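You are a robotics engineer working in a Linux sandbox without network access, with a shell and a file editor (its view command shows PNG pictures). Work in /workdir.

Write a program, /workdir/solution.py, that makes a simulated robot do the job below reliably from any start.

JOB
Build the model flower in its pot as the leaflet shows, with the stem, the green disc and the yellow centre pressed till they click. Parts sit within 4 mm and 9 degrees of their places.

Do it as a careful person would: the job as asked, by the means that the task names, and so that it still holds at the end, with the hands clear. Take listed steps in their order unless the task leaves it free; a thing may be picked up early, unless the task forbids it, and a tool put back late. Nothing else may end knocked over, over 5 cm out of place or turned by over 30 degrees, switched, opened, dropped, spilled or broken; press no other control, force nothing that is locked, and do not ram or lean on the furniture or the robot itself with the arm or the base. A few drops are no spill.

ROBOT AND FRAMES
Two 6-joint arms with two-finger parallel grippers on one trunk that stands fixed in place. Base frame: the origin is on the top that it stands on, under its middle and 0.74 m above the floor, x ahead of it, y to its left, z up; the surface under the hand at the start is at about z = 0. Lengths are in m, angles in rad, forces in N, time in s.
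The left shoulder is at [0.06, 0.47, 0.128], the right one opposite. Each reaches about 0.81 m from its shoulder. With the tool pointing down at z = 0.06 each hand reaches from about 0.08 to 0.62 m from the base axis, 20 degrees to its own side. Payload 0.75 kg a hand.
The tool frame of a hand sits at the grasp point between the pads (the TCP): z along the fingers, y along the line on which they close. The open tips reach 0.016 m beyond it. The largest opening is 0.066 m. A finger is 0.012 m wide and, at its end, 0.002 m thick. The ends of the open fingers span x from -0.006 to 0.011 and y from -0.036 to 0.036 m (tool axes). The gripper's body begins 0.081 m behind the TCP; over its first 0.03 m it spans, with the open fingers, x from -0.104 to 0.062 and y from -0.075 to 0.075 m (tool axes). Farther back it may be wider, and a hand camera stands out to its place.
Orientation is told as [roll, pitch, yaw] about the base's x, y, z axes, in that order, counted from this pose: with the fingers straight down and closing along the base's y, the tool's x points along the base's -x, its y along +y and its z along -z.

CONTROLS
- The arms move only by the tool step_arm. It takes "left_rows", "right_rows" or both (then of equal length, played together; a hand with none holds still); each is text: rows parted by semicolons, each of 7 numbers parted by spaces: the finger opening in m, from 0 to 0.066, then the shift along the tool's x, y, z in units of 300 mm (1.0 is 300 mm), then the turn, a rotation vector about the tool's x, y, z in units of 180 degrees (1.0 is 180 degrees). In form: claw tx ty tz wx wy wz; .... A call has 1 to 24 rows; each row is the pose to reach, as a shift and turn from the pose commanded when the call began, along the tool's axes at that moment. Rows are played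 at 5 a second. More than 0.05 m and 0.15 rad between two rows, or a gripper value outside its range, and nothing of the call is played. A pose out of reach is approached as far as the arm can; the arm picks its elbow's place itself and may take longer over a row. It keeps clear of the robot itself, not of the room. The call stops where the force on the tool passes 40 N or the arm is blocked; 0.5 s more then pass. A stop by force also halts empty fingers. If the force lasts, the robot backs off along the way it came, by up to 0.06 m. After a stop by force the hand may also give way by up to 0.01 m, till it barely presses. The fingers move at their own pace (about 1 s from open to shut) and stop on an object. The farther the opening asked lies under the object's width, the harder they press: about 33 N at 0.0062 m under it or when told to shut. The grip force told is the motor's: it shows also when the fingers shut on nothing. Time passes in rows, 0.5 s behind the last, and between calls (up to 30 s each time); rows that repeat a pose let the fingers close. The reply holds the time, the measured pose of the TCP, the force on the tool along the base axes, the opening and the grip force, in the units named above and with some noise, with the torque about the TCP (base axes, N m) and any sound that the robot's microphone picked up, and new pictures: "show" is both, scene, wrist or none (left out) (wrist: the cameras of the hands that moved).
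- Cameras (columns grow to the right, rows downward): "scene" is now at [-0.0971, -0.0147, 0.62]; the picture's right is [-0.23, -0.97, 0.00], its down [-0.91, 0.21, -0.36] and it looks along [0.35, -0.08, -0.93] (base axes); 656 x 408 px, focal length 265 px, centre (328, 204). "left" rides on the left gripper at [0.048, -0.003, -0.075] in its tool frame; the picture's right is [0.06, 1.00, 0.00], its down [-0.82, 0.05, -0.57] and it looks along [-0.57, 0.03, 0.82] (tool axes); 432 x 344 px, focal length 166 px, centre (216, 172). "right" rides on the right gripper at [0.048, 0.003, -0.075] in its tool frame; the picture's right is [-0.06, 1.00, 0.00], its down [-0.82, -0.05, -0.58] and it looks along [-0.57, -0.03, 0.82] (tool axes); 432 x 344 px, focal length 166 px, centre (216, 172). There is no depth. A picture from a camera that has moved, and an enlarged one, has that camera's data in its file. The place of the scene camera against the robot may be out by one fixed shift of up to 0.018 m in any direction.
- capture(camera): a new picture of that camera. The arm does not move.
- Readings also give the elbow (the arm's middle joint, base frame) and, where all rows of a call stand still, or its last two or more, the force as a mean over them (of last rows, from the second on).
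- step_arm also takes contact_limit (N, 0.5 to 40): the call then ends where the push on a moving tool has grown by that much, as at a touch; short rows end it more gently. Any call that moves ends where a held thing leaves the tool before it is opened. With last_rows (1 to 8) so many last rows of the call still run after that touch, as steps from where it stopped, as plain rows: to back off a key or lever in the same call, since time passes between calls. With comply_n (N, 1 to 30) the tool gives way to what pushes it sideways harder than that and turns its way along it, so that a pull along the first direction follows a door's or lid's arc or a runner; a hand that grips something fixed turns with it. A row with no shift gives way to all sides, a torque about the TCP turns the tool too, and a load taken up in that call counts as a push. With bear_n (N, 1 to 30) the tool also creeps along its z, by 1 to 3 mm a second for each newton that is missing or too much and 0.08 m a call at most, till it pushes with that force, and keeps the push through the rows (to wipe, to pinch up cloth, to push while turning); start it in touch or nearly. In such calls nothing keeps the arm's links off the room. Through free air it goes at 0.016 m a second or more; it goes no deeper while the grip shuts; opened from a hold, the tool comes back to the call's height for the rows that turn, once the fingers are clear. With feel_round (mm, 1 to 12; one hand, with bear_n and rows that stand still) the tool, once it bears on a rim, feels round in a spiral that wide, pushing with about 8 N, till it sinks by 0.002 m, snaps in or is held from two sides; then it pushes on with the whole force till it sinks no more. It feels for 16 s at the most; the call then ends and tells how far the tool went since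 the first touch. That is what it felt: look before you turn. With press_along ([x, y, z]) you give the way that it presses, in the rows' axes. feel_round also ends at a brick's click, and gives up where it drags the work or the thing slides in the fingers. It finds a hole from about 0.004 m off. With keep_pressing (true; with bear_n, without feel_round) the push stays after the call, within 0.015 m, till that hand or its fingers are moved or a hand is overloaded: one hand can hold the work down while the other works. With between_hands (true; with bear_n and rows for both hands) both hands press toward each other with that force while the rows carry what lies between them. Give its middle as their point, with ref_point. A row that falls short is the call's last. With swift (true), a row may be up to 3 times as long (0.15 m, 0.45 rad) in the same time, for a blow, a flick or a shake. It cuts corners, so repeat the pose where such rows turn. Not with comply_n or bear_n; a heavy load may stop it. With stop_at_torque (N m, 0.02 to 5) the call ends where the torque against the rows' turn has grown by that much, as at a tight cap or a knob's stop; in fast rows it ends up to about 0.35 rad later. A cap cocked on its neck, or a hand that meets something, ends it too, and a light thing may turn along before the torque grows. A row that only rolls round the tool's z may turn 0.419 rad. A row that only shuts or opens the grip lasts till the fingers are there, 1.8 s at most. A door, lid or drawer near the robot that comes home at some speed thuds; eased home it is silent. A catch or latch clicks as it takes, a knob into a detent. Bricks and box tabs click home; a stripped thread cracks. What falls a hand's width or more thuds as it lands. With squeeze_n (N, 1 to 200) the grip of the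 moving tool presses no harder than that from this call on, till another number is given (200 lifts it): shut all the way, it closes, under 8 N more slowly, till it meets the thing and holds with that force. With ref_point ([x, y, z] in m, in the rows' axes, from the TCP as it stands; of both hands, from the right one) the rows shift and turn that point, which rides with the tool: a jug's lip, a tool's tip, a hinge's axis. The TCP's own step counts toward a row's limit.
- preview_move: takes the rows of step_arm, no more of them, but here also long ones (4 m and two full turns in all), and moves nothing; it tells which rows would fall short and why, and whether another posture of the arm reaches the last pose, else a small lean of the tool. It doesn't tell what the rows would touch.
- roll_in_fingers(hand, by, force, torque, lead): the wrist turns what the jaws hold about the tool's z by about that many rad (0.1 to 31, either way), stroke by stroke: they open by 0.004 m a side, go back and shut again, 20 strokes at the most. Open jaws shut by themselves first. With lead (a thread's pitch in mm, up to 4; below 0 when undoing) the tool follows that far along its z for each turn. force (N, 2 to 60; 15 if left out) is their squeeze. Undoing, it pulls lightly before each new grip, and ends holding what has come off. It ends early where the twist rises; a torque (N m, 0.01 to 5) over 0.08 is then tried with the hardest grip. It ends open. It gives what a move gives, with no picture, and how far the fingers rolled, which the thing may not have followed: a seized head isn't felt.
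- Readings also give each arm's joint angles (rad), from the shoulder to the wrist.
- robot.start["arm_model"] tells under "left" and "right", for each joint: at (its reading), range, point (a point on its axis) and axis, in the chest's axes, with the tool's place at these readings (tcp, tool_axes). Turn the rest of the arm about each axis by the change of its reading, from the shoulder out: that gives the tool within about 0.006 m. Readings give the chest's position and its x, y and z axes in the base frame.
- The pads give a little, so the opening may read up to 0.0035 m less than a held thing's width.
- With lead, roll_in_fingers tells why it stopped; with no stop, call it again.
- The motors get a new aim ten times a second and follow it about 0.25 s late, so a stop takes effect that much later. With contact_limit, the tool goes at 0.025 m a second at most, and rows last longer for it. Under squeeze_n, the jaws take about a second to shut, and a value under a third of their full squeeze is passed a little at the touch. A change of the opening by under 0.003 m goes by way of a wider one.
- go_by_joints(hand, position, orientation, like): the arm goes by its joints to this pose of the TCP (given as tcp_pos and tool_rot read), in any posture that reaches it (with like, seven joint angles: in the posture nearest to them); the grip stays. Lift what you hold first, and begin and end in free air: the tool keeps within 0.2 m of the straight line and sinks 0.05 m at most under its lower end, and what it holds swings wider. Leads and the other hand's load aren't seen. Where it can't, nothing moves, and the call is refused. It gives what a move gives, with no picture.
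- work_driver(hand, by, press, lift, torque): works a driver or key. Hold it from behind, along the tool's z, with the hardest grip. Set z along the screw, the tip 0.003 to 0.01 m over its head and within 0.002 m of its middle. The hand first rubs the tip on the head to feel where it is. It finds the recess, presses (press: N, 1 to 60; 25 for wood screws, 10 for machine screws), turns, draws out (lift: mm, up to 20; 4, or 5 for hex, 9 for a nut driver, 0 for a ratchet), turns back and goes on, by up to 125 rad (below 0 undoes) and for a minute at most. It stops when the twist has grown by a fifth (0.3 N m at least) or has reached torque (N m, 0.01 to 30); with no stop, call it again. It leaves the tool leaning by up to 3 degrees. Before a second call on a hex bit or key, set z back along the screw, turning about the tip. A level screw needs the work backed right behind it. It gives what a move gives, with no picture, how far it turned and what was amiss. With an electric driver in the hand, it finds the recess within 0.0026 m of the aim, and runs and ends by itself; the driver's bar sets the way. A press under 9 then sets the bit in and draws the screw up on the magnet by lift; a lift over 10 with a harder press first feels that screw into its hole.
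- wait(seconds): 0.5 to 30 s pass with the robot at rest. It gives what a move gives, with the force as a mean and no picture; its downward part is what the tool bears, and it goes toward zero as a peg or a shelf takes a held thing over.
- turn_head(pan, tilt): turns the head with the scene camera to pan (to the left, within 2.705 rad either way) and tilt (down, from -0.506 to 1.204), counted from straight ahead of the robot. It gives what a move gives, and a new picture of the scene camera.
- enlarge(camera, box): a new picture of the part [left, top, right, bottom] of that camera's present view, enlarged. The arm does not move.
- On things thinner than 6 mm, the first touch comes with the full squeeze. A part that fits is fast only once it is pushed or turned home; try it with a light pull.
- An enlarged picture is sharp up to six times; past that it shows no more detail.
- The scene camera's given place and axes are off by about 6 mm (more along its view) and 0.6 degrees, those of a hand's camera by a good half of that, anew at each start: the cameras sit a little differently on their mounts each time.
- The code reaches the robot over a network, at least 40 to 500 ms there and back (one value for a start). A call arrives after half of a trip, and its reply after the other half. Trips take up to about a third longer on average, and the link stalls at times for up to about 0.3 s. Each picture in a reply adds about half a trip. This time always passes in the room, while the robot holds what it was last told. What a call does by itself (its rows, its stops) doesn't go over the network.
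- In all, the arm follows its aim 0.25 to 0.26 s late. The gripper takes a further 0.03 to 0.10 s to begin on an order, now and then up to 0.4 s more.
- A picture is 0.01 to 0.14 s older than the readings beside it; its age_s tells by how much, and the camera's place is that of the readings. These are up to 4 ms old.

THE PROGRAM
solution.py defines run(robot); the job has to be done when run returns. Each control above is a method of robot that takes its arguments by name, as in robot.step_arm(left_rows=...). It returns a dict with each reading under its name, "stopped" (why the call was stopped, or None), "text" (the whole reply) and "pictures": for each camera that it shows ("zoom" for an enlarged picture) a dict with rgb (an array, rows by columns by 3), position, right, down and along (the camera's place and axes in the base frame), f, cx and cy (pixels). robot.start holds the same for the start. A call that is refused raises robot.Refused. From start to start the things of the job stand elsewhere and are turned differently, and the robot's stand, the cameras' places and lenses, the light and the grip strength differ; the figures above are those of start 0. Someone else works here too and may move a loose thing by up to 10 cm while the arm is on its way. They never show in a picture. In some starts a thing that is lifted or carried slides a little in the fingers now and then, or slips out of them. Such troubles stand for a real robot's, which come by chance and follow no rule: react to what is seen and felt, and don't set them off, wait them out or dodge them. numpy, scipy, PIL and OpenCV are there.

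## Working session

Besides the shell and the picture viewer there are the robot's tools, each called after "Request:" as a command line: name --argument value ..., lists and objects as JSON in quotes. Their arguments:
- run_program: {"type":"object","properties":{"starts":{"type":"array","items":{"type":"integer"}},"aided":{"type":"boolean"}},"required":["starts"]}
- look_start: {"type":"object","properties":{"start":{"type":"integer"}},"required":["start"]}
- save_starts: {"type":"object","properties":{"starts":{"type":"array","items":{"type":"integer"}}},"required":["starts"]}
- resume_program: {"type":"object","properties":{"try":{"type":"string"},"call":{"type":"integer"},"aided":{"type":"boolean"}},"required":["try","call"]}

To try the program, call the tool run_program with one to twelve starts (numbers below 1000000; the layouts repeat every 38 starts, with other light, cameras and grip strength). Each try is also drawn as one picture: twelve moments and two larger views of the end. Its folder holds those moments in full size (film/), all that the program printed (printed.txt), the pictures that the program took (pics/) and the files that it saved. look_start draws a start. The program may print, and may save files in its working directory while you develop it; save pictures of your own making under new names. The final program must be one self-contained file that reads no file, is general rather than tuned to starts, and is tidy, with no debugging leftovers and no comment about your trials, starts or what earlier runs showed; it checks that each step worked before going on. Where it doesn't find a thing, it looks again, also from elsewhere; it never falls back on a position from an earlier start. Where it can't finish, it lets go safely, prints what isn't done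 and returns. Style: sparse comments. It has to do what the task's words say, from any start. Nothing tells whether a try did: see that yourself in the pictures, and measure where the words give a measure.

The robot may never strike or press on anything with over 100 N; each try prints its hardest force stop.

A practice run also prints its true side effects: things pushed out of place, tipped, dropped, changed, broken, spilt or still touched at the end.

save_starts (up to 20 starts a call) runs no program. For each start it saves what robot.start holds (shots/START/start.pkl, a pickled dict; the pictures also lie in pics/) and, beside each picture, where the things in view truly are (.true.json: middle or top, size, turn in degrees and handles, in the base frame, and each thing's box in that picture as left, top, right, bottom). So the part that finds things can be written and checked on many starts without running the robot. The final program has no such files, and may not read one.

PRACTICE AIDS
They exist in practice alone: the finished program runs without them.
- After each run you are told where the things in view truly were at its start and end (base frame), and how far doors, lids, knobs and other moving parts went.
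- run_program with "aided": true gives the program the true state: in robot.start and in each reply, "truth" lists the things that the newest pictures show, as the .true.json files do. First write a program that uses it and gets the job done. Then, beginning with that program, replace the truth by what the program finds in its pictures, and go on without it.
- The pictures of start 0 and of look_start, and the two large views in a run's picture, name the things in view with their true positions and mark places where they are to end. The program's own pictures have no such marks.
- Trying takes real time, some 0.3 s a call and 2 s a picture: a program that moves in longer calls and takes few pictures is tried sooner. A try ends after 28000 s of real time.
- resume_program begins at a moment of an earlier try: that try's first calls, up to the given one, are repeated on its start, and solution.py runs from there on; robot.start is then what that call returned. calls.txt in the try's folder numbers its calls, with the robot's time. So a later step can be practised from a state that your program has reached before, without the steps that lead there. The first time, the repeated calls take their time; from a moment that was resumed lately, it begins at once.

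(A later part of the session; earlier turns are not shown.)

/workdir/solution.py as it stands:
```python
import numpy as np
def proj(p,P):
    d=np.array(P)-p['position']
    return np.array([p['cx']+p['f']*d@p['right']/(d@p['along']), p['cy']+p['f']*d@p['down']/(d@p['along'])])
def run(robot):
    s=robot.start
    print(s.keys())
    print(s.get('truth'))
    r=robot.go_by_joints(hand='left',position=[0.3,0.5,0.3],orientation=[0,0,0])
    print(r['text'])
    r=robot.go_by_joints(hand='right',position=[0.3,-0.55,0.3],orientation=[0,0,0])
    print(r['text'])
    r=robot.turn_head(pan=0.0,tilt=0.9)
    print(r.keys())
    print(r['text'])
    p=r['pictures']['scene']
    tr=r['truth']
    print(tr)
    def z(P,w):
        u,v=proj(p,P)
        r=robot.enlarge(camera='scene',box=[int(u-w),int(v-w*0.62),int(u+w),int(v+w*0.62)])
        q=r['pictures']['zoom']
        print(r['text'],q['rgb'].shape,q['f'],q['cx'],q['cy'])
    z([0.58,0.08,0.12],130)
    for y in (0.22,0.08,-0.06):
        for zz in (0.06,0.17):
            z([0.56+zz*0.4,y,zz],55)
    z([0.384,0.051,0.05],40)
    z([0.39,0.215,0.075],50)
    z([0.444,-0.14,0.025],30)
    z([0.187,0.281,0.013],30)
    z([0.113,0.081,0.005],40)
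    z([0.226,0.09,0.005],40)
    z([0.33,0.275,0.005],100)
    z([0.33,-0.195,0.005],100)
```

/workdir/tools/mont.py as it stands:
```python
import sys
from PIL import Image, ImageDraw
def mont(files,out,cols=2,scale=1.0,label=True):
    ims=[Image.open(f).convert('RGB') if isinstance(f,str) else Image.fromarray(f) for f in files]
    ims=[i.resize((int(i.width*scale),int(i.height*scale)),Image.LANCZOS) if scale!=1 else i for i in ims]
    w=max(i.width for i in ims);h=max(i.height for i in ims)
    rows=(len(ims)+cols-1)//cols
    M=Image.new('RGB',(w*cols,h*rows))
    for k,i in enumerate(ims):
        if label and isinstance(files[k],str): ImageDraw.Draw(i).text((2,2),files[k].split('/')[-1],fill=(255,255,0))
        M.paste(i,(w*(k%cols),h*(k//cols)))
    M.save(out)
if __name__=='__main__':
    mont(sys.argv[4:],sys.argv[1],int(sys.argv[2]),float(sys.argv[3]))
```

```bash
cd /workdir; df -h . | tail -1; mkdir -p src exp; cat > src/a_kin.py <<'EOF'
"""Builds the model flower: stem, leaves, disc, petals and centre, each steered in by camera."""
import itertools

import cv2
import numpy as np
from scipy.spatial import ConvexHull
from scipy.spatial.transform import Rotation

MM, DEG = 1e-3, np.pi / 180
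EX, EY, EZ = np.eye(3)
HANDS = ('left', 'right')
SIDE = {'left': 1, 'right': -1}
OTHER = {'left': 'right', 'right': 'left'}


# ---------------------------------------------------------------- poses

def norm(v):
    return float(np.linalg.norm(v))


def unit(v):
    v = np.asarray(v, float)
    return v / (np.linalg.norm(v, axis=-1, keepdims=True) + 1e-12)


def wrap(a):
    return (a + np.pi) % (2 * np.pi) - np.pi


def rot(v):
    return cv2.Rodrigues(np.asarray(v, float))[0]


def rotvec(R):
    return Rotation.from_matrix(R[:3, :3]).as_rotvec()


def pose(R=None, p=None):
    T = np.eye(4)
    if R is not None:
        T[:3, :3] = R
    if p is not None:
        T[:3, 3] = p
    return T


def shift(x=0.0, y=0.0, z=0.0):
    return pose(p=(x, y, z))


def turn(axis, angle):
    return pose(rot(np.asarray(axis) * angle))


def inv(T):
    return pose(T[:3, :3].T, -T[:3, :3].T @ T[:3, 3])


def apply(T, P):
    return np.asarray(P) @ T[:3, :3].T + T[:3, 3]


def blend(A, B, s):
    R = A[:3, :3] @ rot(s * rotvec(A[:3, :3].T @ B[:3, :3]))
    return pose(R, A[:3, 3] + s * (B[:3, 3] - A[:3, 3]))


def gap(A, B):
    return norm(A[:3, 3] - B[:3, 3]), norm(rotvec(A[:3, :3].T @ B[:3, :3]))


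def tilt_of(T):
    return float(np.arccos(np.clip(T[2, 2], -1, 1)))


def yaw_of(T):
    return float(np.arctan2(T[1, 0], T[0, 0]))


def upright(p, yaw):
    return pose(rot(EZ * yaw), p)


# ---------------------------------------------------------------- arm kinematics

UPPER, CRANK, FORE, WRIST = 0.3, 0.0595, 0.3, 0.1998
Q_LOW = np.array([-3.054, -1.815, 0.035, -3.054, -1.832, -3.054])
Q_HIGH = np.array([3.054, 1.221, 3.106, 3.054, 2.199, 3.054])


def shoulder(hand):
    return np.array([0.06, 0.47 * SIDE[hand], 0.128])


def chain(hand, q):
    """Tool pose, elbow and wrist for six joint angles."""
    R = rot(EZ * q[0]) @ rot(EY * q[1])
    elbow = shoulder(hand) + R @ [CRANK, 0, UPPER]
    R = R @ rot(EY * q[2])
    wrist = elbow + R[:, 2] * FORE
    R = R @ rot(EZ * q[3]) @ rot(EY * q[4]) @ rot(EZ * q[5])
    return pose(R, wrist + R[:, 2] * WRIST), elbow, wrist


def fk(hand, q):
    return chain(hand, q)[0]


def ik(hand, T, near=None, margin=0.03):
    """Elbow-up joint angles for a tool pose, or None."""
    w = T[:3, 3] - T[:3, 2] * WRIST - shoulder(hand)
    r, upper = np.hypot(w[0], w[1]), np.hypot(UPPER, CRANK)
    c = (w @ w - upper ** 2 - FORE ** 2) / (2 * upper * FORE)
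    if abs(c) > 1 - margin or r < 0.05:
        return None
    bend, crank = np.arccos(c), np.arctan2(CRANK, UPPER)
    q0 = np.arctan2(w[1], w[0])
    q1 = np.arctan2(r, w[2]) - np.arctan2(FORE * np.sin(bend), upper + FORE * c) - crank
    q2 = bend + crank
    M = (rot(EZ * q0) @ rot(EY * (q1 + q2))).T @ T[:3, :3]
    q3, q4 = np.arctan2(M[1, 2], M[0, 2]), np.arccos(np.clip(M[2, 2], -1, 1))
    q5 = np.arctan2(M[2, 1], -M[2, 0])
    options = [np.array([q0, q1, q2, q3, q4, q5])]
    if near is not None:
        options.append(np.array([q0, q1, q2, wrap(q3 + np.pi), -q4, wrap(q5 + np.pi)]))
        options.sort(key=lambda q: abs(q[3] - near[3]) + abs(q[4] - near[4]))
    q = options[0]
    return q if np.all(q > Q_LOW + margin) and np.all(q < Q_HIGH - margin) else None


DOWN = np.diag([-1.0, 1.0, -1.0])


def read_pose(reply, hand):
    R = Rotation.from_euler('xyz', reply[hand + '_tool_rot']).as_matrix() @ DOWN
    return pose(R, reply[hand + '_tcp_pos'])
EOF
cat > exp/base.py <<'EOF'

import pickle, time
np.set_printoptions(precision=4,suppress=True,linewidth=170)
def cam_pose(p):
    R=np.c_[p['right'],p['down'],p['along']]
    u,_,vt=np.linalg.svd(R)
    return pose(u@vt,p['position'])
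class X:
    def __init__(s,robot):
        s.r=robot; s.last=robot.start; s.log=[]
        s.cmd={h:read_pose(s.last,h) for h in HANDS}
        s.grip={h:0.066 for h in HANDS}
        s.mount={h:inv(s.cmd[h])@cam_pose(s.last['pictures'][h]) for h in HANDS}
    def call(s,name,tag='',**k):
        r=getattr(s.r,name)(**k)
        if 'left_tcp_pos' in r: s.last=r
        s.log.append((name,tag,k,{a:b for a,b in r.items()},{h:s.cmd[h].copy() for h in HANDS},{h:s.T(h) for h in HANDS}))
        if r['stopped']: print('STOP',r['stopped'])
        return r
    def T(s,h): return read_pose(s.last,h)
    def goj(s,h,T,tag=''):
        s.cmd[h]=T
        return s.call('go_by_joints',tag,hand=h,position=list(T[:3,3]),orientation=list(Rotation.from_matrix(T[:3,:3]@DOWN).as_euler('xyz')))
    def rows(s,h,Ts,tag='',**k):
        out=[]
        for T in Ts:
            D=inv(s.cmd[h])@T
            out.append(' '.join('%.6f'%v for v in [s.grip[h],*(D[:3,3]/0.3),*(rotvec(D)/np.pi)]))
        s.cmd[h]=Ts[-1]
        return s.call('step_arm',tag,**{h+'_rows':'; '.join(out)},**k)
    def line(s,h,T,v=0.04,hold=1,tag='',**k):
        d,a=gap(s.cmd[h],T); n=int(max(d/v,a/0.14))+1
        Ts=[blend(s.cmd[h],T,(i+1)/n) for i in range(n)]+[T]*hold
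        while Ts:
            r=s.rows(h,Ts[:24],tag,**k); Ts=Ts[24:]
        return r
    def jmove(s,h,T,hold=1,tag=''):
        q0=ik(h,s.cmd[h],margin=0); q1=ik(h,T)
        n=2
        while True:
            Ts=[fk(h,q0+(q1-q0)*i/n) for i in range(n+1)]
            g=np.array([gap(a,b) for a,b in zip(Ts,Ts[1:])]).max(0)
            if g[0]<0.045 and g[1]<0.14: break
            n+=1
        Ts=Ts[1:]+[T]*hold
        while Ts:
            r=s.rows(h,Ts[:24],tag); Ts=Ts[24:]
        return r
    def view_pose(s,h,P,az,el,d,up=15*DEG):
        # camera at azimuth az from P, P appears 'up' above the picture centre
        e=np.array([np.cos(az)*np.cos(el),np.sin(az)*np.cos(el),np.sin(el)])
        z=-e; x=np.array([np.sin(az),-np.cos(az),0]); y=np.cross(z,x)
        C=pose(np.c_[x,y,z],np.array(P)+d*e)@turn(EX,-up)
        return C@inv(s.mount[h])
    def zoom(s,cam,P,rad,tag='',C=None,f=166.1,W=432,H=344):
        if C is None: C=s.T(cam)@s.mount[cam]
        c=apply(inv(C),P); u=W/2+f*c[0]/c[2]; v=H/2+f*c[1]/c[2]; hh=f*rad/c[2]; w=hh*W/H
        u=np.clip(u,w,W-w); v=np.clip(v,hh,H-hh)
        return s.call('enlarge',tag,camera=cam,box=[int(u-w),int(v-hh),int(u+w),int(v+hh)])
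    def save(s):
        pickle.dump(s.log,open('log.pkl','wb'))
EOF
cat > exp/e1.py <<'EOF'
def run(robot):
    x=X(robot); t0=time.time()
    try:
        x.goj('left',pose(DOWN,[0.3,0.4,0.25]))
        x.goj('right',pose(DOWN,[0.3,-0.05,0.22]))
        h='right'; T0=x.cmd[h]; q0=ik(h,T0)
        def show(l):
            T=x.T(h); print(l,'%.1f'%x.last['t'],(x.cmd[h][:3,3]-T0[:3,3])*1e3,(T[:3,3]-T0[:3,3])*1e3,'dq',((ik(h,x.cmd[h])-ik(h,T))*1e3).round(1),x.last[h+'_wrist_force'])
        show('start')
        for i in range(3):
            x.call('wait',seconds=2); show('wait')
        for ax in range(3):
            for d in (2,4,6,8,10,12,10,8,6,4,2,0,-2,-4,-6,-8,-10,-12,-6,0):
                x.line(h,pose(p=np.eye(3)[ax]*d*MM)@T0); show('ax%d'%ax)
        print('time',time.time()-t0)
        for s in (1,-1,1,-1):
            x.line(h,fk(h,q0+s*0.05)); x.line(h,T0,hold=2); show('all%d'%s)
            x.call('wait',seconds=1); show('wait')
            x.call('wait',seconds=5); show('wait')
        for k in range(2):
            x.rows(h,[fk(h,q0+0.025*(1-i/18)*np.sin(i*np.pi/2)) for i in range(19)]+[T0]); show('dither')
            x.call('wait',seconds=3); show('wait')
        print(x.last['text'])
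        print('time',time.time()-t0)
    finally: x.save()
EOF
cat src/a_kin.py exp/base.py exp/e1.py > solution.py
```

```text
/dev/vda        252G  1.5G   80G   2% /
```

Request:
run_program --starts '[0]' --aided true

```text
start 0: the program ran to its end; ended at 154 s after 85 calls; force stops 0; side effects: none; picture: runs/005_start0/film.png
truly, at the start (base frame, m): weighted flower pot middle [0.384, 0.051, 0.033], turned 91.0 degrees; model petal middle [0.114, 0.305, 0.003], turned 97.0 degrees; model petal middle [0.292, 0.205, 0.009], turned 88.0 degrees; model petal middle [0.402, 0.281, 0.009], turned 5.0 degrees; model petal middle [0.226, 0.09, 0.003], turned 177.0 degrees; model petal middle [0.292, -0.217, 0.009], turned -20.0 degrees; model petal middle [0.103, -0.164, 0.003], turned -94.0 degrees; model petal middle [0.428, -0.328, 0.006], turned -93.0 degrees; model petal middle [0.292, -0.056, 0.003], turned 160.0 degrees; model leaf middle [0.113, 0.081, 0.005], turned -37.0 degrees; model leaf middle [0.402, -0.414, 0.005], turned -8.0 degrees; model stem middle [0.39, 0.215, 0.075], turned -90.0 degrees; slotted blossom disc middle [0.444, -0.14, 0.025], turned -56.0 degrees; yellow flower centre middle [0.187, 0.281, 0.013], turned 93.0 degrees; stem parts board middle [0.33, 0.275, 0.012], turned -90.0 degrees; blossom parts board middle [0.33, -0.195, 0.012], turned -90.0 degrees
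truly, at the end (base frame, m): weighted flower pot middle [0.384, 0.051, 0.033], turned 91.0 degrees; model petal middle [0.114, 0.305, 0.003], turned 97.0 degrees; model petal middle [0.292, 0.205, 0.009], turned 88.0 degrees; model petal middle [0.402, 0.281, 0.009], turned 5.0 degrees; model petal middle [0.226, 0.09, 0.003], turned 177.0 degrees; model petal middle [0.292, -0.217, 0.009], turned -20.0 degrees; model petal middle [0.103, -0.164, 0.003], turned -94.0 degrees; model petal middle [0.428, -0.328, 0.006], turned -93.0 degrees; model petal middle [0.292, -0.056, 0.003], turned 160.0 degrees; model leaf middle [0.113, 0.081, 0.005], turned -37.0 degrees; model leaf middle [0.402, -0.414, 0.005], turned -8.0 degrees; model stem middle [0.39, 0.215, 0.075], turned -90.0 degrees; slotted blossom disc middle [0.444, -0.14, 0.025], turned -56.0 degrees; yellow flower centre middle [0.187, 0.281, 0.013], turned 93.0 degrees; blossom parts board middle [0.33, -0.195, 0.012], turned -90.0 degrees; stem parts board middle [0.33, 0.275, 0.012], turned -90.0 degrees
0.  -11.4] dq [  0.7 -15.4 -13.4   0.    4.6   1.8] [-7.5, -13.7, -9.4]
time 43.131487131118774
all1 94.4 [0. 0. 0.] [  0.1   1.1 -23.9] dq [ -0.8 -45.4  -6.7  -0.3  -7.9  -0.1] [2.7, 3.7, -3.3]
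wait 96.3 [0. 0. 0.] [  0.1   1.1 -23. ] dq [ -0.9 -42.5  -8.4  -0.   -5.5  -0.3] [2.5, 4.5, -1.8]
wait 102.2 [0. 0. 0.] [  0.7   1.5 -21. ] dq [ -0.7 -40.8  -4.3   1.   -5.   -0. ] [4.0, 7.1, -0.7]
all-1 105.5 [0. 0. 0.] [ 2.1  0.6 -3. ] dq [ 0.3 -6.8  1.1  6.9  3.9  1.5] [0.1, -0.9, 3.6]
wait 107.4 [0. 0. 0.] [ 1.6  0.4 -3.4] dq [-0.  -7.1  0.2  6.2  2.4  1. ] [-1.0, -1.9, 1.7]
wait 113.3 [0. 0. 0.] [ 1.2  0.1 -4.9] dq [ 0.  -7.7 -4.   5.   3.   0.8] [-1.6, -2.8, 0.6]
all1 116.8 [0. 0. 0.] [  0.    3.1 -23.2] dq [ -3.1 -42.8  -8.2  -0.1   2.7  -2.6] [1.4, 3.4, -3.6]
wait 118.7 [0. 0. 0.] [  0.    3.2 -22.5] dq [ -2.8 -42.   -7.2  -1.1   2.6  -2.5] [1.5, 3.6, -2.9]
wait 124.6 [0. 0. 0.] [  0.1   3.1 -20.5] dq [ -2.6 -39.6  -4.4  -0.9   1.   -2.4] [3.4, 5.8, -2.1]
all-1 127.9 [0. 0. 0.] [ 1.5  1.1 -3.1] dq [  0.8 -12.4   9.9   1.8  -4.5   1.1] [-3.5, -5.2, -0.5]
wait 129.8 [0. 0. 0.] [ 1.3  1.1 -3.5] dq [  0.5 -11.6   7.2   1.8  -2.7   2.8] [-2.3, -5.2, -0.6]
wait 135.7 [0. 0. 0.] [ 1.1  1.  -4.7] dq [  0.1 -14.1   7.2   2.   -4.6   1.5] [-3.7, -5.0, -0.3]
dither 140.7 [0. 0. 0.] [  1.    0.8 -12.1] dq [ -0.1 -20.4  -7.6   2.7   3.   -1.6] [3.1, 5.4, 3.2]
wait 144.6 [0. 0. 0.] [  1.    0.7 -12.3] dq [ -0.  -19.8  -9.2   2.7   4.   -1.5] [2.1, 4.5, 2.6]
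dither 149.4 [0. 0. 0.] [  0.8   1.1 -11. ] dq [  0.3 -21.2  -2.5   0.   -0.5   0.4] [0.5, 1.7, 2.6]
wait 153.4 [0. 0. 0.] [  0.8   1.2 -11.2] dq [  0.2 -21.5  -2.7   0.    0.    0.3] [0.3, 0.2, 1.6]
t: 153.4
left_tcp_pos: [0.3001, 0.3994, 0.2463]
left_tool_rot: [0.004, 0.014, 0.002]
left_wrist_force: [-0.2, 0.0, 0.0]
left_mean force: [0.27, -0.14, 0.08]
left_moment: [0.03, -0.02, -0.01]
left_opening: 0.0661
left_gripper_force: 0.1
left_joint angles: [0.284, -0.349, 0.0, 1.868, 0.002, 1.637, 0.284]
left_elbow: [0.0134, 0.4829, 0.4302]
right_tcp_pos: [0.3008, -0.0488, 0.2088]
right_tool_rot: [-0.021, 0.012, 0.0]
right_wrist_force: [0.3, 0.2, 1.6]
right_mean force: [0.62, 0.98, 1.24]
right_moment: [-0.2, 0.02, 0.0]
right_opening: 0.0661
right_gripper_force: 0.0
right_joint angles: [1.051, 0.487, 0.0, 0.939, 0.0, 1.74, 1.049]
right_elbow: [0.1565, -0.3044, 0.3625]
chest position: [-0.0, 0.0002, 0.1281]
chest axes: [[1.0, 0.0, 0.0], [0.0, 1.0, 0.0], [0.0, 0.0, 1.0]]
head pan, tilt: [-0.229, 1.201]
time 65.20458459854126
```

```bash
cd /workdir; d=$(ls -d runs/* | tail -1); ls $d; head -90 $d/printed.txt
```

```text
calls.txt
film
film.png
log.pkl
pics
printed.txt
solution.py
start 2.9 [0. 0. 0.] [-1.2  0.3 -1.8] dq [-2.8 -4.2  0.7  0.9 -4.1 -0.7] [1.3, 4.5, 7.1]
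wait 5.8 [0. 0. 0.] [-0.8  0.5 -3.4] dq [-2.3 -4.7 -3.8  0.9  1.  -0.2] [-0.3, 0.2, 5.3]
wait 8.8 [0. 0. 0.] [-0.7  0.5 -3.9] dq [-1.8 -7.1 -1.5  0.1 -1.6 -1.8] [-0.8, -0.3, 3.2]
wait 11.6 [0. 0. 0.] [-0.5  0.3 -4.8] dq [-1.5 -6.9 -4.9  0.6  0.7 -1.3] [-1.7, -2.1, 2.2]
ax0 12.9 [2. 0. 0.] [ 1.  -0.3 -4.9] dq [ -1.8  -3.1 -11.5   0.7   3.4   0.4] [-7.1, -12.1, -4.2]
ax0 14.2 [4. 0. 0.] [ 2.2 -0.1 -6.8] dq [ -3.1  -3.1 -17.9  -0.    7.1  -1.1] [-11.6, -18.9, -10.1]
ax0 15.6 [6. 0. 0.] [ 4.2  0.5 -6.5] dq [ -3.7  -5.8 -12.5   0.    4.4  -1.7] [-11.6, -18.9, -10.4]
ax0 16.9 [8. 0. 0.] [ 6.7 -0.1 -6.6] dq [ -2.2  -4.3 -15.3   0.1   5.7  -0.2] [-11.4, -19.9, -9.6]
ax0 18.2 [10.  0.  0.] [ 8.4  0.2 -6.9] dq [ -3.1  -4.5 -16.    0.1   6.6  -1. ] [-11.5, -19.5, -10.5]
ax0 19.6 [12.  0.  0.] [10.3  0.4 -6.4] dq [ -3.5  -5.4 -12.7   0.2   4.3  -1.4] [-13.0, -20.0, -10.0]
ax0 20.9 [10.  0.  0.] [10.4  0.5 -6.5] dq [  0.1 -11.2  -3.5   0.2   0.8   2.2] [-0.1, -0.8, 2.8]
ax0 22.2 [8. 0. 0.] [ 9.2 -0.1 -9.4] dq [  2.  -14.9  -7.3   0.6   1.6   4.2] [3.4, 4.3, 4.7]
ax0 23.6 [6. 0. 0.] [ 7.2  1.2 -9.8] dq [  0.5 -20.9   1.3   1.   -1.9   2.7] [8.0, 10.7, 7.7]
ax0 24.9 [4. 0. 0.] [  5.8   1.2 -11.5] dq [  1.4 -25.4   2.9   1.3  -3.4   3.8] [8.9, 13.4, 8.3]
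ax0 26.2 [2. 0. 0.] [  3.9   1.2 -15.3] dq [  1.6 -30.7  -1.4   1.3  -1.9   4.1] [10.5, 16.7, 7.8]
ax0 27.5 [0. 0. 0.] [  2.5   2.  -15.5] dq [  2.  -35.3   5.5   1.1  -4.2   4.4] [8.9, 14.5, 6.0]
ax0 28.8 [-2.  0.  0.] [  0.8   1.9 -16.8] dq [  3.5 -39.    7.1  -0.9  -6.6   5.6] [11.3, 19.7, 6.7]
ax0 30.2 [-4.  0.  0.] [ -1.2   2.2 -20.5] dq [  2.6 -42.5   0.2   0.5  -1.1   5.1] [14.0, 21.4, 7.3]
ax0 31.5 [-6.  0.  0.] [ -3.4   2.  -20.6] dq [  2.8 -43.7   1.5  -0.4  -4.    5.2] [13.6, 23.0, 8.5]
ax0 32.8 [-8.  0.  0.] [ -5.2   2.1 -21. ] dq [  3.2 -44.3   1.   -0.5  -2.9   5.6] [14.1, 23.3, 7.0]
ax0 34.1 [-10.   0.   0.] [ -7.3   2.4 -20.6] dq [  2.1 -44.5   2.7   1.   -3.3   4.7] [13.0, 21.8, 8.1]
ax0 35.4 [-12.   0.   0.] [ -9.7   1.8 -20.2] dq [  2.1 -41.4  -1.3   0.8  -2.5   4.6] [12.5, 21.2, 7.4]
ax0 36.8 [-6.  0.  0.] [ -7.    1.8 -18.1] dq [ -3.7 -28.1 -15.4   0.2   6.   -2.4] [-5.5, -7.6, -8.1]
ax0 38.1 [0. 0. 0.] [ -1.5   0.1 -11.4] dq [ -2.8 -11.4 -20.   -0.    7.2  -0.7] [-9.4, -13.9, -10.5]
ax1 39.5 [0. 2. 0.] [-0.4  1.8 -6.8] dq [ -0.5  -6.1 -13.   -0.1   5.2   1.6] [-11.1, -19.4, -10.1]
ax1 40.8 [0. 4. 0.] [ 0.3  2.6 -6.7] dq [  2.   -2.7 -18.3  -0.1   7.1   4. ] [-11.1, -20.3, -10.4]
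ax1 42.1 [0. 6. 0.] [ 0.8  4.9 -6.8] dq [  2.6  -5.  -14.9  -0.1   5.9   4.6] [-11.2, -19.7, -10.2]
ax1 43.4 [0. 8. 0.] [ 1.1  6.7 -6.5] dq [  3.3  -5.  -13.8  -0.2   4.9   5.3] [-11.2, -21.4, -10.5]
ax1 44.7 [ 0. 10.  0.] [ 0.7  8.8 -6.9] dq [  2.5  -3.9 -17.   -0.2   7.    4.5] [-11.2, -20.5, -10.1]
ax1 46.1 [ 0. 12.  0.] [ 1.2 10.7 -6.7] dq [  3.5  -4.7 -14.9  -0.2   5.7   5.5] [-11.0, -20.7, -11.0]
ax1 47.4 [ 0. 10.  0.] [ 0.9 10.2 -8.8] dq [  1.  -15.3  -4.4   1.   -0.5   2.3] [6.1, 10.4, 8.0]
ax1 48.7 [0. 8. 0.] [  0.6   9.4 -12.4] dq [ -0.9 -23.5  -2.9   1.3  -0.4   1.5] [7.7, 14.4, 8.6]
ax1 50.0 [0. 6. 0.] [  0.4   8.2 -16.9] dq [ -1.3 -32.   -4.2  -0.4   0.3   0.9] [9.3, 19.1, 7.9]
ax1 51.4 [0. 4. 0.] [  0.6   7.4 -19.1] dq [ -2.6 -40.    1.5   0.7  -1.3  -0.2] [11.4, 21.1, 6.8]
ax1 52.7 [0. 2. 0.] [  0.5   4.8 -21.8] dq [ -2.2 -41.   -6.3   0.7   1.6   0.3] [13.0, 23.2, 7.8]
ax1 54.0 [0. 0. 0.] [  0.6   3.2 -21.9] dq [ -2.5 -42.8  -3.8   0.7   1.    0.1] [13.4, 23.8, 8.1]
ax1 55.3 [ 0. -2.  0.] [  0.5   1.8 -20.8] dq [ -3.3 -45.7   4.4   0.8  -4.3  -0.8] [12.3, 23.2, 8.0]
ax1 56.6 [ 0. -4.  0.] [  0.2  -0.9 -20.4] dq [ -3.2 -42.2  -0.2   0.9  -3.2  -0.7] [12.3, 22.7, 7.8]
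ax1 57.9 [ 0. -6.  0.] [  0.   -2.6 -20.2] dq [ -3.9 -43.    1.5   1.   -4.1  -1.4] [12.2, 22.3, 8.1]
ax1 59.3 [ 0. -8.  0.] [ -0.1  -4.6 -20.4] dq [ -4.2 -42.6  -0.1   1.   -2.9  -1.6] [12.6, 21.9, 8.1]
ax1 60.6 [  0. -10.   0.] [ -0.1  -6.5 -19.8] dq [ -4.3 -41.2  -0.5   1.   -1.7  -2.8] [12.8, 22.1, 7.6]
ax1 61.9 [  0. -12.   0.] [ -0.4  -8.9 -20.4] dq [ -3.7 -39.6  -5.4  -0.7   0.6  -3.4] [12.3, 22.2, 7.0]
ax1 63.2 [ 0. -6.  0.] [  0.6  -6.3 -12.5] dq [  1.1 -15.1 -17.8   0.7   7.9   3.3] [-6.5, -12.5, -9.9]
ax1 64.5 [0. 0. 0.] [ 0.3 -1.7 -6.8] dq [  2.3  -1.7 -20.2  -0.1   8.    4.3] [-10.6, -19.7, -9.9]
ax2 65.9 [0. 0. 2.] [ 0.2 -0.8 -5.3] dq [  1.2  -4.6 -17.3  -0.1   7.9   3.2] [-9.3, -18.4, -8.4]
ax2 67.1 [0. 0. 4.] [ 0.1 -0.4 -2.8] dq [  0.6  -6.1 -13.   -0.1   5.2   2.7] [-11.4, -20.7, -10.8]
ax2 68.5 [0. 0. 6.] [ 0.2 -0.5 -1.4] dq [  0.9  -5.2 -16.5  -0.1   7.9   2.9] [-11.3, -20.2, -10.8]
ax2 69.8 [0. 0. 8.] [ 0.2 -0.5  1. ] dq [  0.9  -5.3 -15.   -0.1   6.5   2.9] [-11.0, -19.5, -10.4]
ax2 71.2 [ 0.  0. 10.] [ 0.4 -0.4  3.2] dq [  1.2  -6.2 -12.9  -0.1   5.3   3.2] [-11.5, -19.7, -11.9]
ax2 72.5 [ 0.  0. 12.] [ 0.1 -0.5  4.4] dq [  0.7  -4.  -19.3  -0.1   9.4   2.8] [-10.7, -20.9, -11.3]
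ax2 73.8 [ 0.  0. 10.] [ 0.2 -0.3  4.8] dq [ 0.7 -7.7 -5.  -0.1 -1.2  2.7] [-4.4, -6.8, -1.8]
ax2 75.1 [0. 0. 8.] [0.6 0.2 2.1] dq [  0.9 -10.3  -3.1  -0.1  -0.5   2.9] [2.7, 7.2, 7.5]
ax2 76.5 [0. 0. 6.] [ 0.6  0.3 -0.4] dq [  0.8 -10.5  -4.5  -0.1   1.1   2.8] [4.9, 6.6, 7.5]
ax2 77.8 [0. 0. 4.] [ 0.3  0.1 -3.9] dq [ -0.  -13.8  -4.2   1.2  -2.1   2.2] [6.0, 9.2, 7.7]
ax2 79.1 [0. 0. 2.] [ 0.7  0.5 -6.1] dq [  0.7 -14.8  -3.2   0.2  -0.4   2.8] [4.9, 9.8, 8.7]
ax2 80.4 [0. 0. 0.] [  0.5   0.4 -10.3] dq [  0.5 -18.1  -5.3   0.1  -0.8   2.6] [7.1, 12.2, 7.3]
ax2 81.7 [ 0.  0. -2.] [  0.7   0.8 -10.6] dq [  0.1 -19.    2.    0.8  -4.5   2.3] [5.8, 7.8, 6.1]
ax2 83.0 [ 0.  0. -4.] [  0.7   0.5 -14.7] dq [  0.3 -20.8  -2.2   1.1  -2.9   2.6] [6.6, 11.6, 7.0]
ax2 84.3 [ 0.  0. -6.] [  0.6   0.9 -17.1] dq [ -0.3 -22.1  -1.3   1.1  -2.5   2. ] [7.5, 13.3, 7.2]
ax2 85.7 [ 0.  0. -8.] [  0.8   0.9 -20. ] dq [  0.4 -24.9   0.1   0.3  -3.9   2.6] [8.3, 13.2, 7.5]
ax2 87.0 [  0.   0. -10.] [  0.8   0.8 -22.7] dq [  0.5 -24.4  -3.1   0.3  -1.2   2.7] [8.2, 13.8, 7.1]
ax2 88.3 [  0.   0. -12.] [  0.8   1.  -25.5] dq [  0.8 -26.7  -1.9  -0.9  -1.9   2.9] [8.9, 15.2, 7.6]
ax2 89.7 [ 0.  0. -6.] [  0.4   0.5 -20.6] dq [ -0.1 -21.5 -14.2   0.8   6.2   2.2] [-7.2, -11.1, -8.6]
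ax2 91.0 [0. 0. 0.] [  0.4   0.  -11.4] dq [  0.7 -15.4 -13.4   0.    4.6   1.8] [-7.5, -13.7, -9.4]
time 43.131487131118774
all1 94.4 [0. 0. 0.] [  0.1   1.1 -23.9] dq [ -0.8 -45.4  -6.7  -0.3  -7.9  -0.1] [2.7, 3.7, -3.3]
wait 96.3 [0. 0. 0.] [  0.1   1.1 -23. ] dq [ -0.9 -42.5  -8.4  -0.   -5.5  -0.3] [2.5, 4.5, -1.8]
wait 102.2 [0. 0. 0.] [  0.7   1.5 -21. ] dq [ -0.7 -40.8  -4.3   1.   -5.   -0. ] [4.0, 7.1, -0.7]
all-1 105.5 [0. 0. 0.] [ 2.1  0.6 -3. ] dq [ 0.3 -6.8  1.1  6.9  3.9  1.5] [0.1, -0.9, 3.6]
wait 107.4 [0. 0. 0.] [ 1.6  0.4 -3.4] dq [-0.  -7.1  0.2  6.2  2.4  1. ] [-1.0, -1.9, 1.7]
wait 113.3 [0. 0. 0.] [ 1.2  0.1 -4.9] dq [ 0.  -7.7 -4.   5.   3.   0.8] [-1.6, -2.8, 0.6]
all1 116.8 [0. 0. 0.] [  0.    3.1 -23.2] dq [ -3.1 -42.8  -8.2  -0.1   2.7  -2.6] [1.4, 3.4, -3.6]
wait 118.7 [0. 0. 0.] [  0.    3.2 -22.5] dq [ -2.8 -42.   -7.2  -1.1   2.6  -2.5] [1.5, 3.6, -2.9]
wait 124.6 [0. 0. 0.] [  0.1   3.1 -20.5] dq [ -2.6 -39.6  -4.4  -0.9   1.   -2.4] [3.4, 5.8, -2.1]
all-1 127.9 [0. 0. 0.] [ 1.5  1.1 -3.1] dq [  0.8 -12.4   9.9   1.8  -4.5   1.1] [-3.5, -5.2, -0.5]
wait 129.8 [0. 0. 0.] [ 1.3  1.1 -3.5] dq [  0.5 -11.6   7.2   1.8  -2.7   2.8] [-2.3, -5.2, -0.6]
wait 135.7 [0. 0. 0.] [ 1.1  1.  -4.7] dq [  0.1 -14.1   7.2   2.   -4.6   1.5] [-3.7, -5.0, -0.3]
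dither 140.7 [0. 0. 0.] [  1.    0.8 -12.1] dq [ -0.1 -20.4  -7.6   2.7   3.   -1.6] [3.1, 5.4, 3.2]
wait 144.6 [0. 0. 0.] [  1.    0.7 -12.3] dq [ -0.  -19.8  -9.2   2.7   4.   -1.5] [2.1, 4.5, 2.6]
dither 149.4 [0. 0. 0.] [  0.8   1.1 -11. ] dq [  0.3 -21.2  -2.5   0.   -0.5   0.4] [0.5, 1.7, 2.6]
wait 153.4 [0. 0. 0.] [  0.8   1.2 -11.2] dq [  0.2 -21.5  -2.7   0.    0.    0.3] [0.3, 0.2, 1.6]
t: 153.4
left_tcp_pos: [0.3001, 0.3994, 0.2463]
left_tool_rot: [0.004, 0.014, 0.002]
left_wrist_force: [-0.2, 0.0, 0.0]
left_mean force: [0.27, -0.14, 0.08]
left_moment: [0.03, -0.02, -0.01]
left_opening: 0.0661
left_gripper_force: 0.1
left_joint angles: [0.284, -0.349, 0.0, 1.868, 0.002, 1.637, 0.284]
```

```bash
cd /workdir; cat > tmp/k.py <<'EOF'
exec(open('src/a_kin.py').read()+open('exp/base.py').read())
L=pickle.load(open('runs/005_start0/log.pkl','rb'))
for l in L[5:24]:
    print((ik('right',l[5]['right'])/(2*np.pi/4096)).round(2),(ik('right',l[4]['right'])/(2*np.pi/4096)).round(1))
EOF
python3 tmp/k.py
cat > exp/e2.py <<'EOF'
def run(robot):
    x=X(robot); t0=time.time()
    def tp(P,yaw,dx,dz,pitch=0):
        return pose(rot(EZ*yaw*DEG)@DOWN,P)@turn(EY,pitch*DEG)@shift(dx,0,-dz)
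    def look(h,P,rad,views,tag):
        for v in views:
            T=tp(P,*v)
            if ik(h,T) is None: print('no',tag,v); continue
            U=x.cmd[h].copy(); U[2,3]=max(U[2,3],0.19 if h=='left' else 0.12); x.line(h,U,hold=0)
            U=T.copy(); U[2,3]=max(U[2,3],0.19 if h=='left' else 0.12); x.jmove(h,U,hold=0); x.line(h,T)
            x.line(h,pose(p=T[:3,3]-x.T(h)[:3,3])@T)
            x.zoom(h,P,rad,tag)
    try:
        x.goj('left',pose(DOWN,[0.3,0.4,0.25]))
        look('right',[0.292,-0.056,0.006],0.045,[(160-180,0,0.04),(70,0.05,0.03),(70,0.12,0.03),(160,0.08,0.03)],'petal')
        x.call('capture',camera='right')
        look('right',[0.444,-0.14,0.028],0.042,[(0,-0.03,0.06),(0,0.11,0.03)],'disc')
        look('right',[0.402,-0.414,0.01],0.07,[(0,-0.03,0.06),(82,0.12,0.03)],'leaf')
        x.goj('right',pose(DOWN,[0.3,-0.4,0.25]))
        look('left',[0.384,0.051,0.065],0.056,[(0,-0.045,0.05)],'pot')
        x.zoom('left',[0.384,0.051,0.065],0.02)
        look('left',[0.39,0.215,0.135],0.025,[(0,0.08,-0.04),(-45,-0.04,0.05)],'stem')
        look('left',[0.187,0.281,0.013],0.04,[(-90,0.12,0.025)],'centre')
        x.goj('left',pose(DOWN,[0.15,0.18,0.15]))
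        for g in (0.066,0.04,0.02,0.008,0.0):
            x.grip['left']=g; x.rows('left',[x.cmd['left']]*3,'fingers',show='wrist')
        print('time',time.time()-t0)
    finally: x.save()
EOF
cat src/a_kin.py exp/base.py exp/e2.py > solution.py
```

```text
[ 684.38  309.16  611.92   -0.44 1134.2   682.99] [ 683.2  307.1  604.4    0.  1136.4  683.2]
[ 682.92  312.33  610.91    0.03 1133.82  681.6 ] [ 680.9  310.3  599.3    0.  1138.5  680.9]
[ 681.01  317.26  602.13   -0.   1137.67  679.68] [ 678.6  313.5  594.     0.  1140.5  678.6]
[ 677.73  319.56  598.54   -0.05 1138.96  676.4 ] [ 676.3  316.7  588.6    0.  1142.7  676.3]
[ 675.99  322.98  593.52   -0.07 1140.55  674.65] [ 674.   320.1  583.1    0.  1144.8  674. ]
[ 673.96  326.94  585.85   -0.1  1144.27  672.61] [ 671.7  323.4  577.5    0.  1147.   671.7]
[ 673.91  327.33  585.42   -0.1  1144.31  672.56] [ 674.   320.1  583.1    0.  1144.8  674. ]
[ 675.    326.43  593.36   -0.41 1141.63  673.57] [ 676.3  316.7  588.6    0.  1142.7  676.3]
[ 678.29  327.1   593.13   -0.68 1141.75  676.81] [ 678.6  313.5  594.     0.  1140.5  678.6]
[ 679.97  326.83  597.37   -0.84 1140.69  678.44] [ 680.9  310.3  599.3    0.  1138.5  680.9]
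[ 682.16  327.1   605.37   -0.82 1137.68  680.57] [ 683.2  307.1  604.4    0.  1136.4  683.2]
[ 684.29  327.    605.98   -0.75 1137.17  682.72] [ 685.6  304.   609.5    0.  1134.4  685.6]
[ 685.66  326.38  609.94    0.6  1136.83  684.23] [ 687.9  300.9  614.6    0.  1132.5  687.9]
[ 688.58  325.62  619.38   -0.34 1131.29  686.96] [ 690.3  297.9  619.5    0.  1130.6  690.3]
[ 690.78  323.39  623.35    0.26 1131.33  689.21] [ 692.6  294.9  624.4    0.  1128.7  692.6]
[ 692.92  320.83  628.46    0.36 1128.78  691.37] [ 695.   292.   629.1    0.  1126.9  695. ]
[ 696.01  318.09  632.09   -0.65 1127.26  694.35] [ 697.4  289.1  633.8    0.  1125.1  697.4]
[ 698.43  313.16  639.32   -0.54 1124.96  696.78] [ 699.8  286.2  638.5    0.  1123.3  699.8]
[ 695.07  313.26  634.43   -0.16 1124.82  694.2 ] [ 692.6  294.9  624.4    0.  1128.7  692.6]
```

Request:
run_program --starts '[0]' --aided true

```text
start 0: the program crashed; ended at 67 s after 44 calls; force stops 0; side effects: none; picture: runs/006_start0/film.png
truly, at the start (base frame, m): weighted flower pot middle [0.384, 0.051, 0.033], turned 91.0 degrees; model petal middle [0.114, 0.305, 0.003], turned 97.0 degrees; model petal middle [0.292, 0.205, 0.009], turned 88.0 degrees; model petal middle [0.402, 0.281, 0.009], turned 5.0 degrees; model petal middle [0.226, 0.09, 0.003], turned 177.0 degrees; model petal middle [0.292, -0.217, 0.009], turned -20.0 degrees; model petal middle [0.103, -0.164, 0.003], turned -94.0 degrees; model petal middle [0.428, -0.328, 0.006], turned -93.0 degrees; model petal middle [0.292, -0.056, 0.003], turned 160.0 degrees; model leaf middle [0.113, 0.081, 0.005], turned -37.0 degrees; model leaf middle [0.402, -0.414, 0.005], turned -8.0 degrees; model stem middle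 [0.39, 0.215, 0.075], turned -90.0 degrees; slotted blossom disc middle [0.444, -0.14, 0.025], turned -56.0 degrees; yellow flower centre middle [0.187, 0.281, 0.013], turned 93.0 degrees; stem parts board middle [0.33, 0.275, 0.012], turned -90.0 degrees; blossom parts board middle [0.33, -0.195, 0.012], turned -90.0 degrees
truly, at the end (base frame, m): weighted flower pot middle [0.384, 0.051, 0.033], turned 91.0 degrees; model petal middle [0.114, 0.305, 0.003], turned 97.0 degrees; model petal middle [0.292, 0.205, 0.009], turned 88.0 degrees; model petal middle [0.402, 0.281, 0.009], turned 5.0 degrees; model petal middle [0.226, 0.09, 0.003], turned 177.0 degrees; model petal middle [0.292, -0.217, 0.009], turned -20.0 degrees; model petal middle [0.103, -0.164, 0.003], turned -94.0 degrees; model petal middle [0.428, -0.328, 0.006], turned -93.0 degrees; model petal middle [0.292, -0.056, 0.003], turned 160.0 degrees; model leaf middle [0.113, 0.081, 0.005], turned -37.0 degrees; model leaf middle [0.402, -0.414, 0.005], turned -8.0 degrees; model stem middle [0.39, 0.215, 0.075], turned -90.0 degrees; slotted blossom disc middle [0.444, -0.14, 0.025], turned -56.0 degrees; yellow flower centre middle [0.187, 0.281, 0.013], turned 93.0 degrees; stem parts board middle [0.33, 0.275, 0.012], turned -90.0 degrees; blossom parts board middle [0.33, -0.195, 0.012], turned -90.0 degrees
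Traceback (most recent call last):
  File "solution.py", line 218, in run
    look('left',[0.384,0.051,0.065],0.056,[(0,-0.045,0.05)],'pot')
    ~~~~^^^^^^^^^^^^^^^^^^^^^^^^^^^^^^^^^^^^^^^^^^^^^^^^^^^^^^^^^^
  File "solution.py", line 208, in look
    U=T.copy(); U[2,3]=max(U[2,3],0.19 if h=='left' else 0.12); x.jmove(h,U,hold=0); x.line(h,T)
                                                                ~~~~~~~^^^^^^^^^^^^
  File "solution.py", line 178, in jmove
    Ts=[fk(h,q0+(q1-q0)*i/n) for i in range(n+1)]
                 ~~^~~
TypeError: unsupported operand type(s) for -: 'NoneType' and 'float'
```

```bash
cd /workdir; d=$(ls -d runs/* | tail -1); python3 tools/mont.py tmp/a.png 4 1.1 $(ls $d/pics/*.png | grep -v /000_)
```

```text
(no output)
```

View /workdir/tmp/a.png

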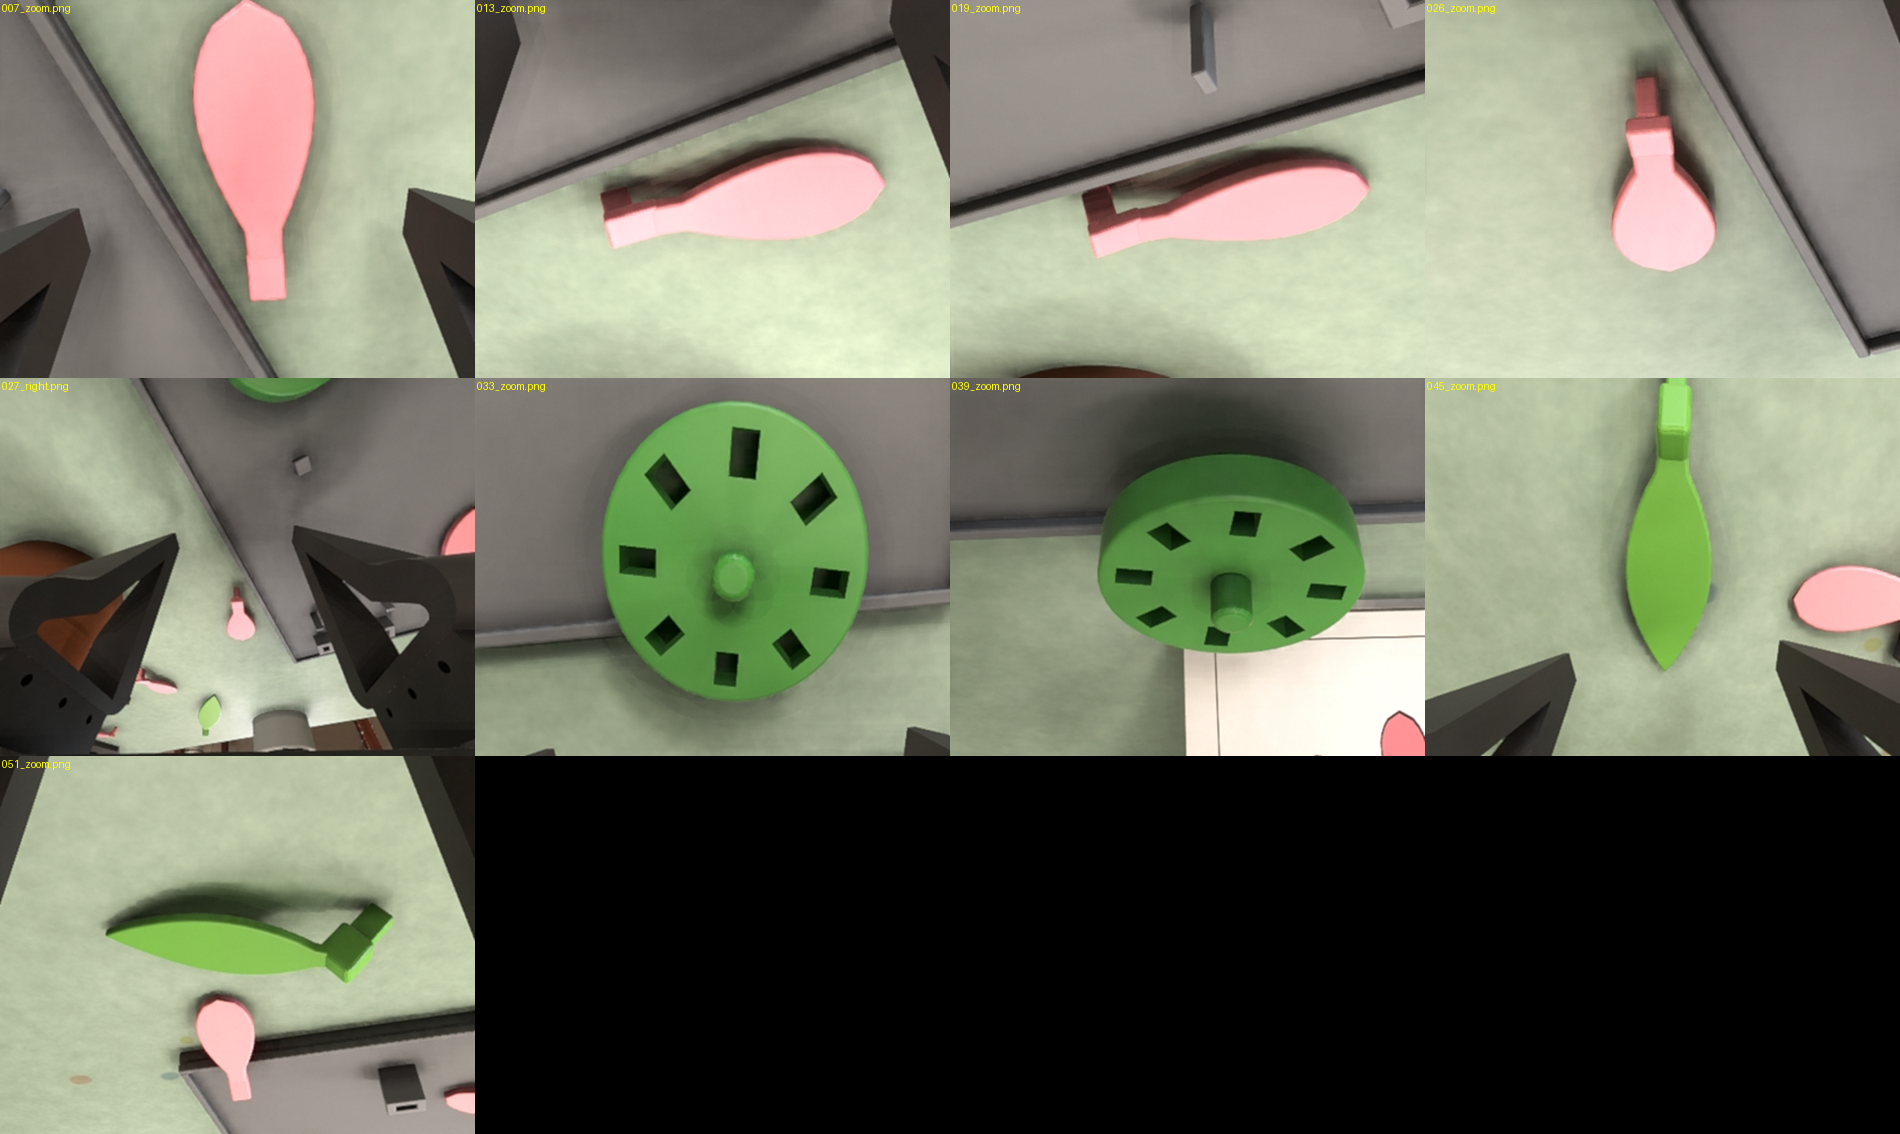

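```bash
cd /workdir; cat > exp/e3.py <<'EOF'
def run(robot):
    x=X(robot); t0=time.time()
    def tp(P,yaw,dx,dz,pitch=0):
        return pose(rot(EZ*yaw*DEG)@DOWN,P)@turn(EY,pitch*DEG)@shift(dx,0,-dz)
    def look(h,P,rad,views,tag):
        for v in views:
            T=tp(P,*v)
            if ik(h,T) is None: print('no',tag,v); continue
            U=x.cmd[h].copy(); U[2,3]=max(U[2,3],0.19); x.line(h,U,hold=0)
            U=T.copy(); U[2,3]=max(U[2,3],0.19); x.jmove(h,U,hold=0); x.line(h,T)
            x.line(h,pose(p=T[:3,3]-x.T(h)[:3,3])@T)
            x.zoom(h,P,rad,tag)
    try:
        x.goj('right',pose(DOWN,[0.3,-0.4,0.25]))
        x.goj('left',pose(DOWN,[0.3,0.3,0.25]))
        look('left',[0.252,0.006,0.065],0.06,[(0,-0.045,0.06)],'pot')
        x.zoom('left',[0.252,0.006,0.065],0.033)
        look('left',[0.29,0.215,0.135],0.025,[(0,0.08,-0.04),(-45,-0.04,0.05)],'stem')
        look('left',[0.3,0.3,0.017],0.04,[(-90,0.12,0.025),(-90,0.0,0.06)],'centre')
        x.line('left',pose(DOWN,[0.3,0.35,0.2]))
        x.goj('left',pose(DOWN,[0.45,0.45,0.15]))
        for g in (0.066,0.04,0.02,0.008,0.0):
            x.grip['left']=g; x.rows('left',[x.cmd['left']]*3,'fingers',show='wrist')
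        x.goj('left',pose(DOWN,[0.3,0.3,0.27]))
        p=x.call('turn_head',pan=0.2,tilt=0.7)['pictures']['scene']; C=cam_pose(p)
        x.grip['left']=0.03
        R=np.c_[[0,0,1],[-1,0,0],[0,-1,0]].astype(float)
        for roll in (-40,50,140,-130):
            T=pose(R,[0.25,-0.06,0.33])@turn(EZ,roll*DEG)
            x.jmove('left',T)
            x.zoom('scene',apply(T,[0,0,-0.09]),0.12,'grip',C,p['f'],656,408)
            if roll in (-40,50): x.zoom('scene',apply(x.T('left'),[0,0,-0.03]),0.045,'grip',C,p['f'],656,408)
        print('time',time.time()-t0)
    finally: x.save()
EOF
cat src/a_kin.py exp/base.py exp/e3.py > solution.py
```

```text
(no output)
```

Request:
run_program --starts '[6]' --aided true

```text
start 6: the program ran to its end; ended at 60 s after 47 calls; force stops 0; side effects: none; picture: runs/007_start6/film.png
truly, at the start (base frame, m): weighted flower pot middle [0.252, 0.006, 0.033], turned -94.0 degrees; model petal middle [0.146, 0.143, 0.006], turned -124.0 degrees; model petal middle [0.101, 0.253, 0.011], turned 22.0 degrees; model petal middle [0.198, 0.231, 0.009], turned -63.0 degrees; model petal middle [0.263, 0.436, 0.003], turned -33.0 degrees; model petal middle [0.359, -0.232, 0.007], turned -81.0 degrees; model petal middle [0.313, -0.368, 0.003], turned -75.0 degrees; model petal middle [0.139, 0.003, 0.003], turned -34.0 degrees; model petal middle [0.089, -0.347, 0.003], turned 103.0 degrees; model leaf middle [0.315, 0.096, 0.005], turned -147.0 degrees; model leaf middle [0.058, -0.157, 0.008], turned 29.0 degrees; model stem middle [0.29, 0.215, 0.075], turned -90.0 degrees; slotted blossom disc middle [0.321, -0.115, 0.025], turned 105.0 degrees; yellow flower centre middle [0.3, 0.3, 0.017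], turned -54.0 degrees; model flower leaflet middle [0.501, 0.067, 0.133], turned -90.0 degrees; blossom parts board middle [0.204, -0.19, 0.012], turned -92.0 degrees
truly, at the end (base frame, m): weighted flower pot middle [0.252, 0.006, 0.033], turned -94.0 degrees; model petal middle [0.146, 0.143, 0.006], turned -124.0 degrees; model petal middle [0.101, 0.253, 0.011], turned 22.0 degrees; model petal middle [0.198, 0.231, 0.009], turned -63.0 degrees; model petal middle [0.263, 0.436, 0.003], turned -33.0 degrees; model petal middle [0.359, -0.232, 0.007], turned -81.0 degrees; model petal middle [0.313, -0.368, 0.003], turned -75.0 degrees; model leaf middle [0.315, 0.096, 0.005], turned -147.0 degrees; model stem middle [0.29, 0.215, 0.075], turned -90.0 degrees; slotted blossom disc middle [0.321, -0.115, 0.025], turned 105.0 degrees; yellow flower centre middle [0.3, 0.3, 0.017], turned -54.0 degrees; blossom parts board middle [0.204, -0.19, 0.012], turned -92.0 degrees; model flower leaflet middle [0.501, 0.067, 0.133], turned -90.0 degrees
truly, parts that move: light switch rocker turns from -7 (shut) to 7 (open) degrees: 7 at the start, 7 to 7 on the way, 7 at the end
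time 39.3880398273468
```

```bash
cd /workdir; d=$(ls -d runs/* | tail -1); python3 tools/mont.py tmp/a.png 4 1 $(ls $d/pics/*.png | grep -v /000_ | head -11); python3 tools/mont.py tmp/b.png 2 1.2 $(ls $d/pics/*.png | tail -6)
```

```text
(no output)
```

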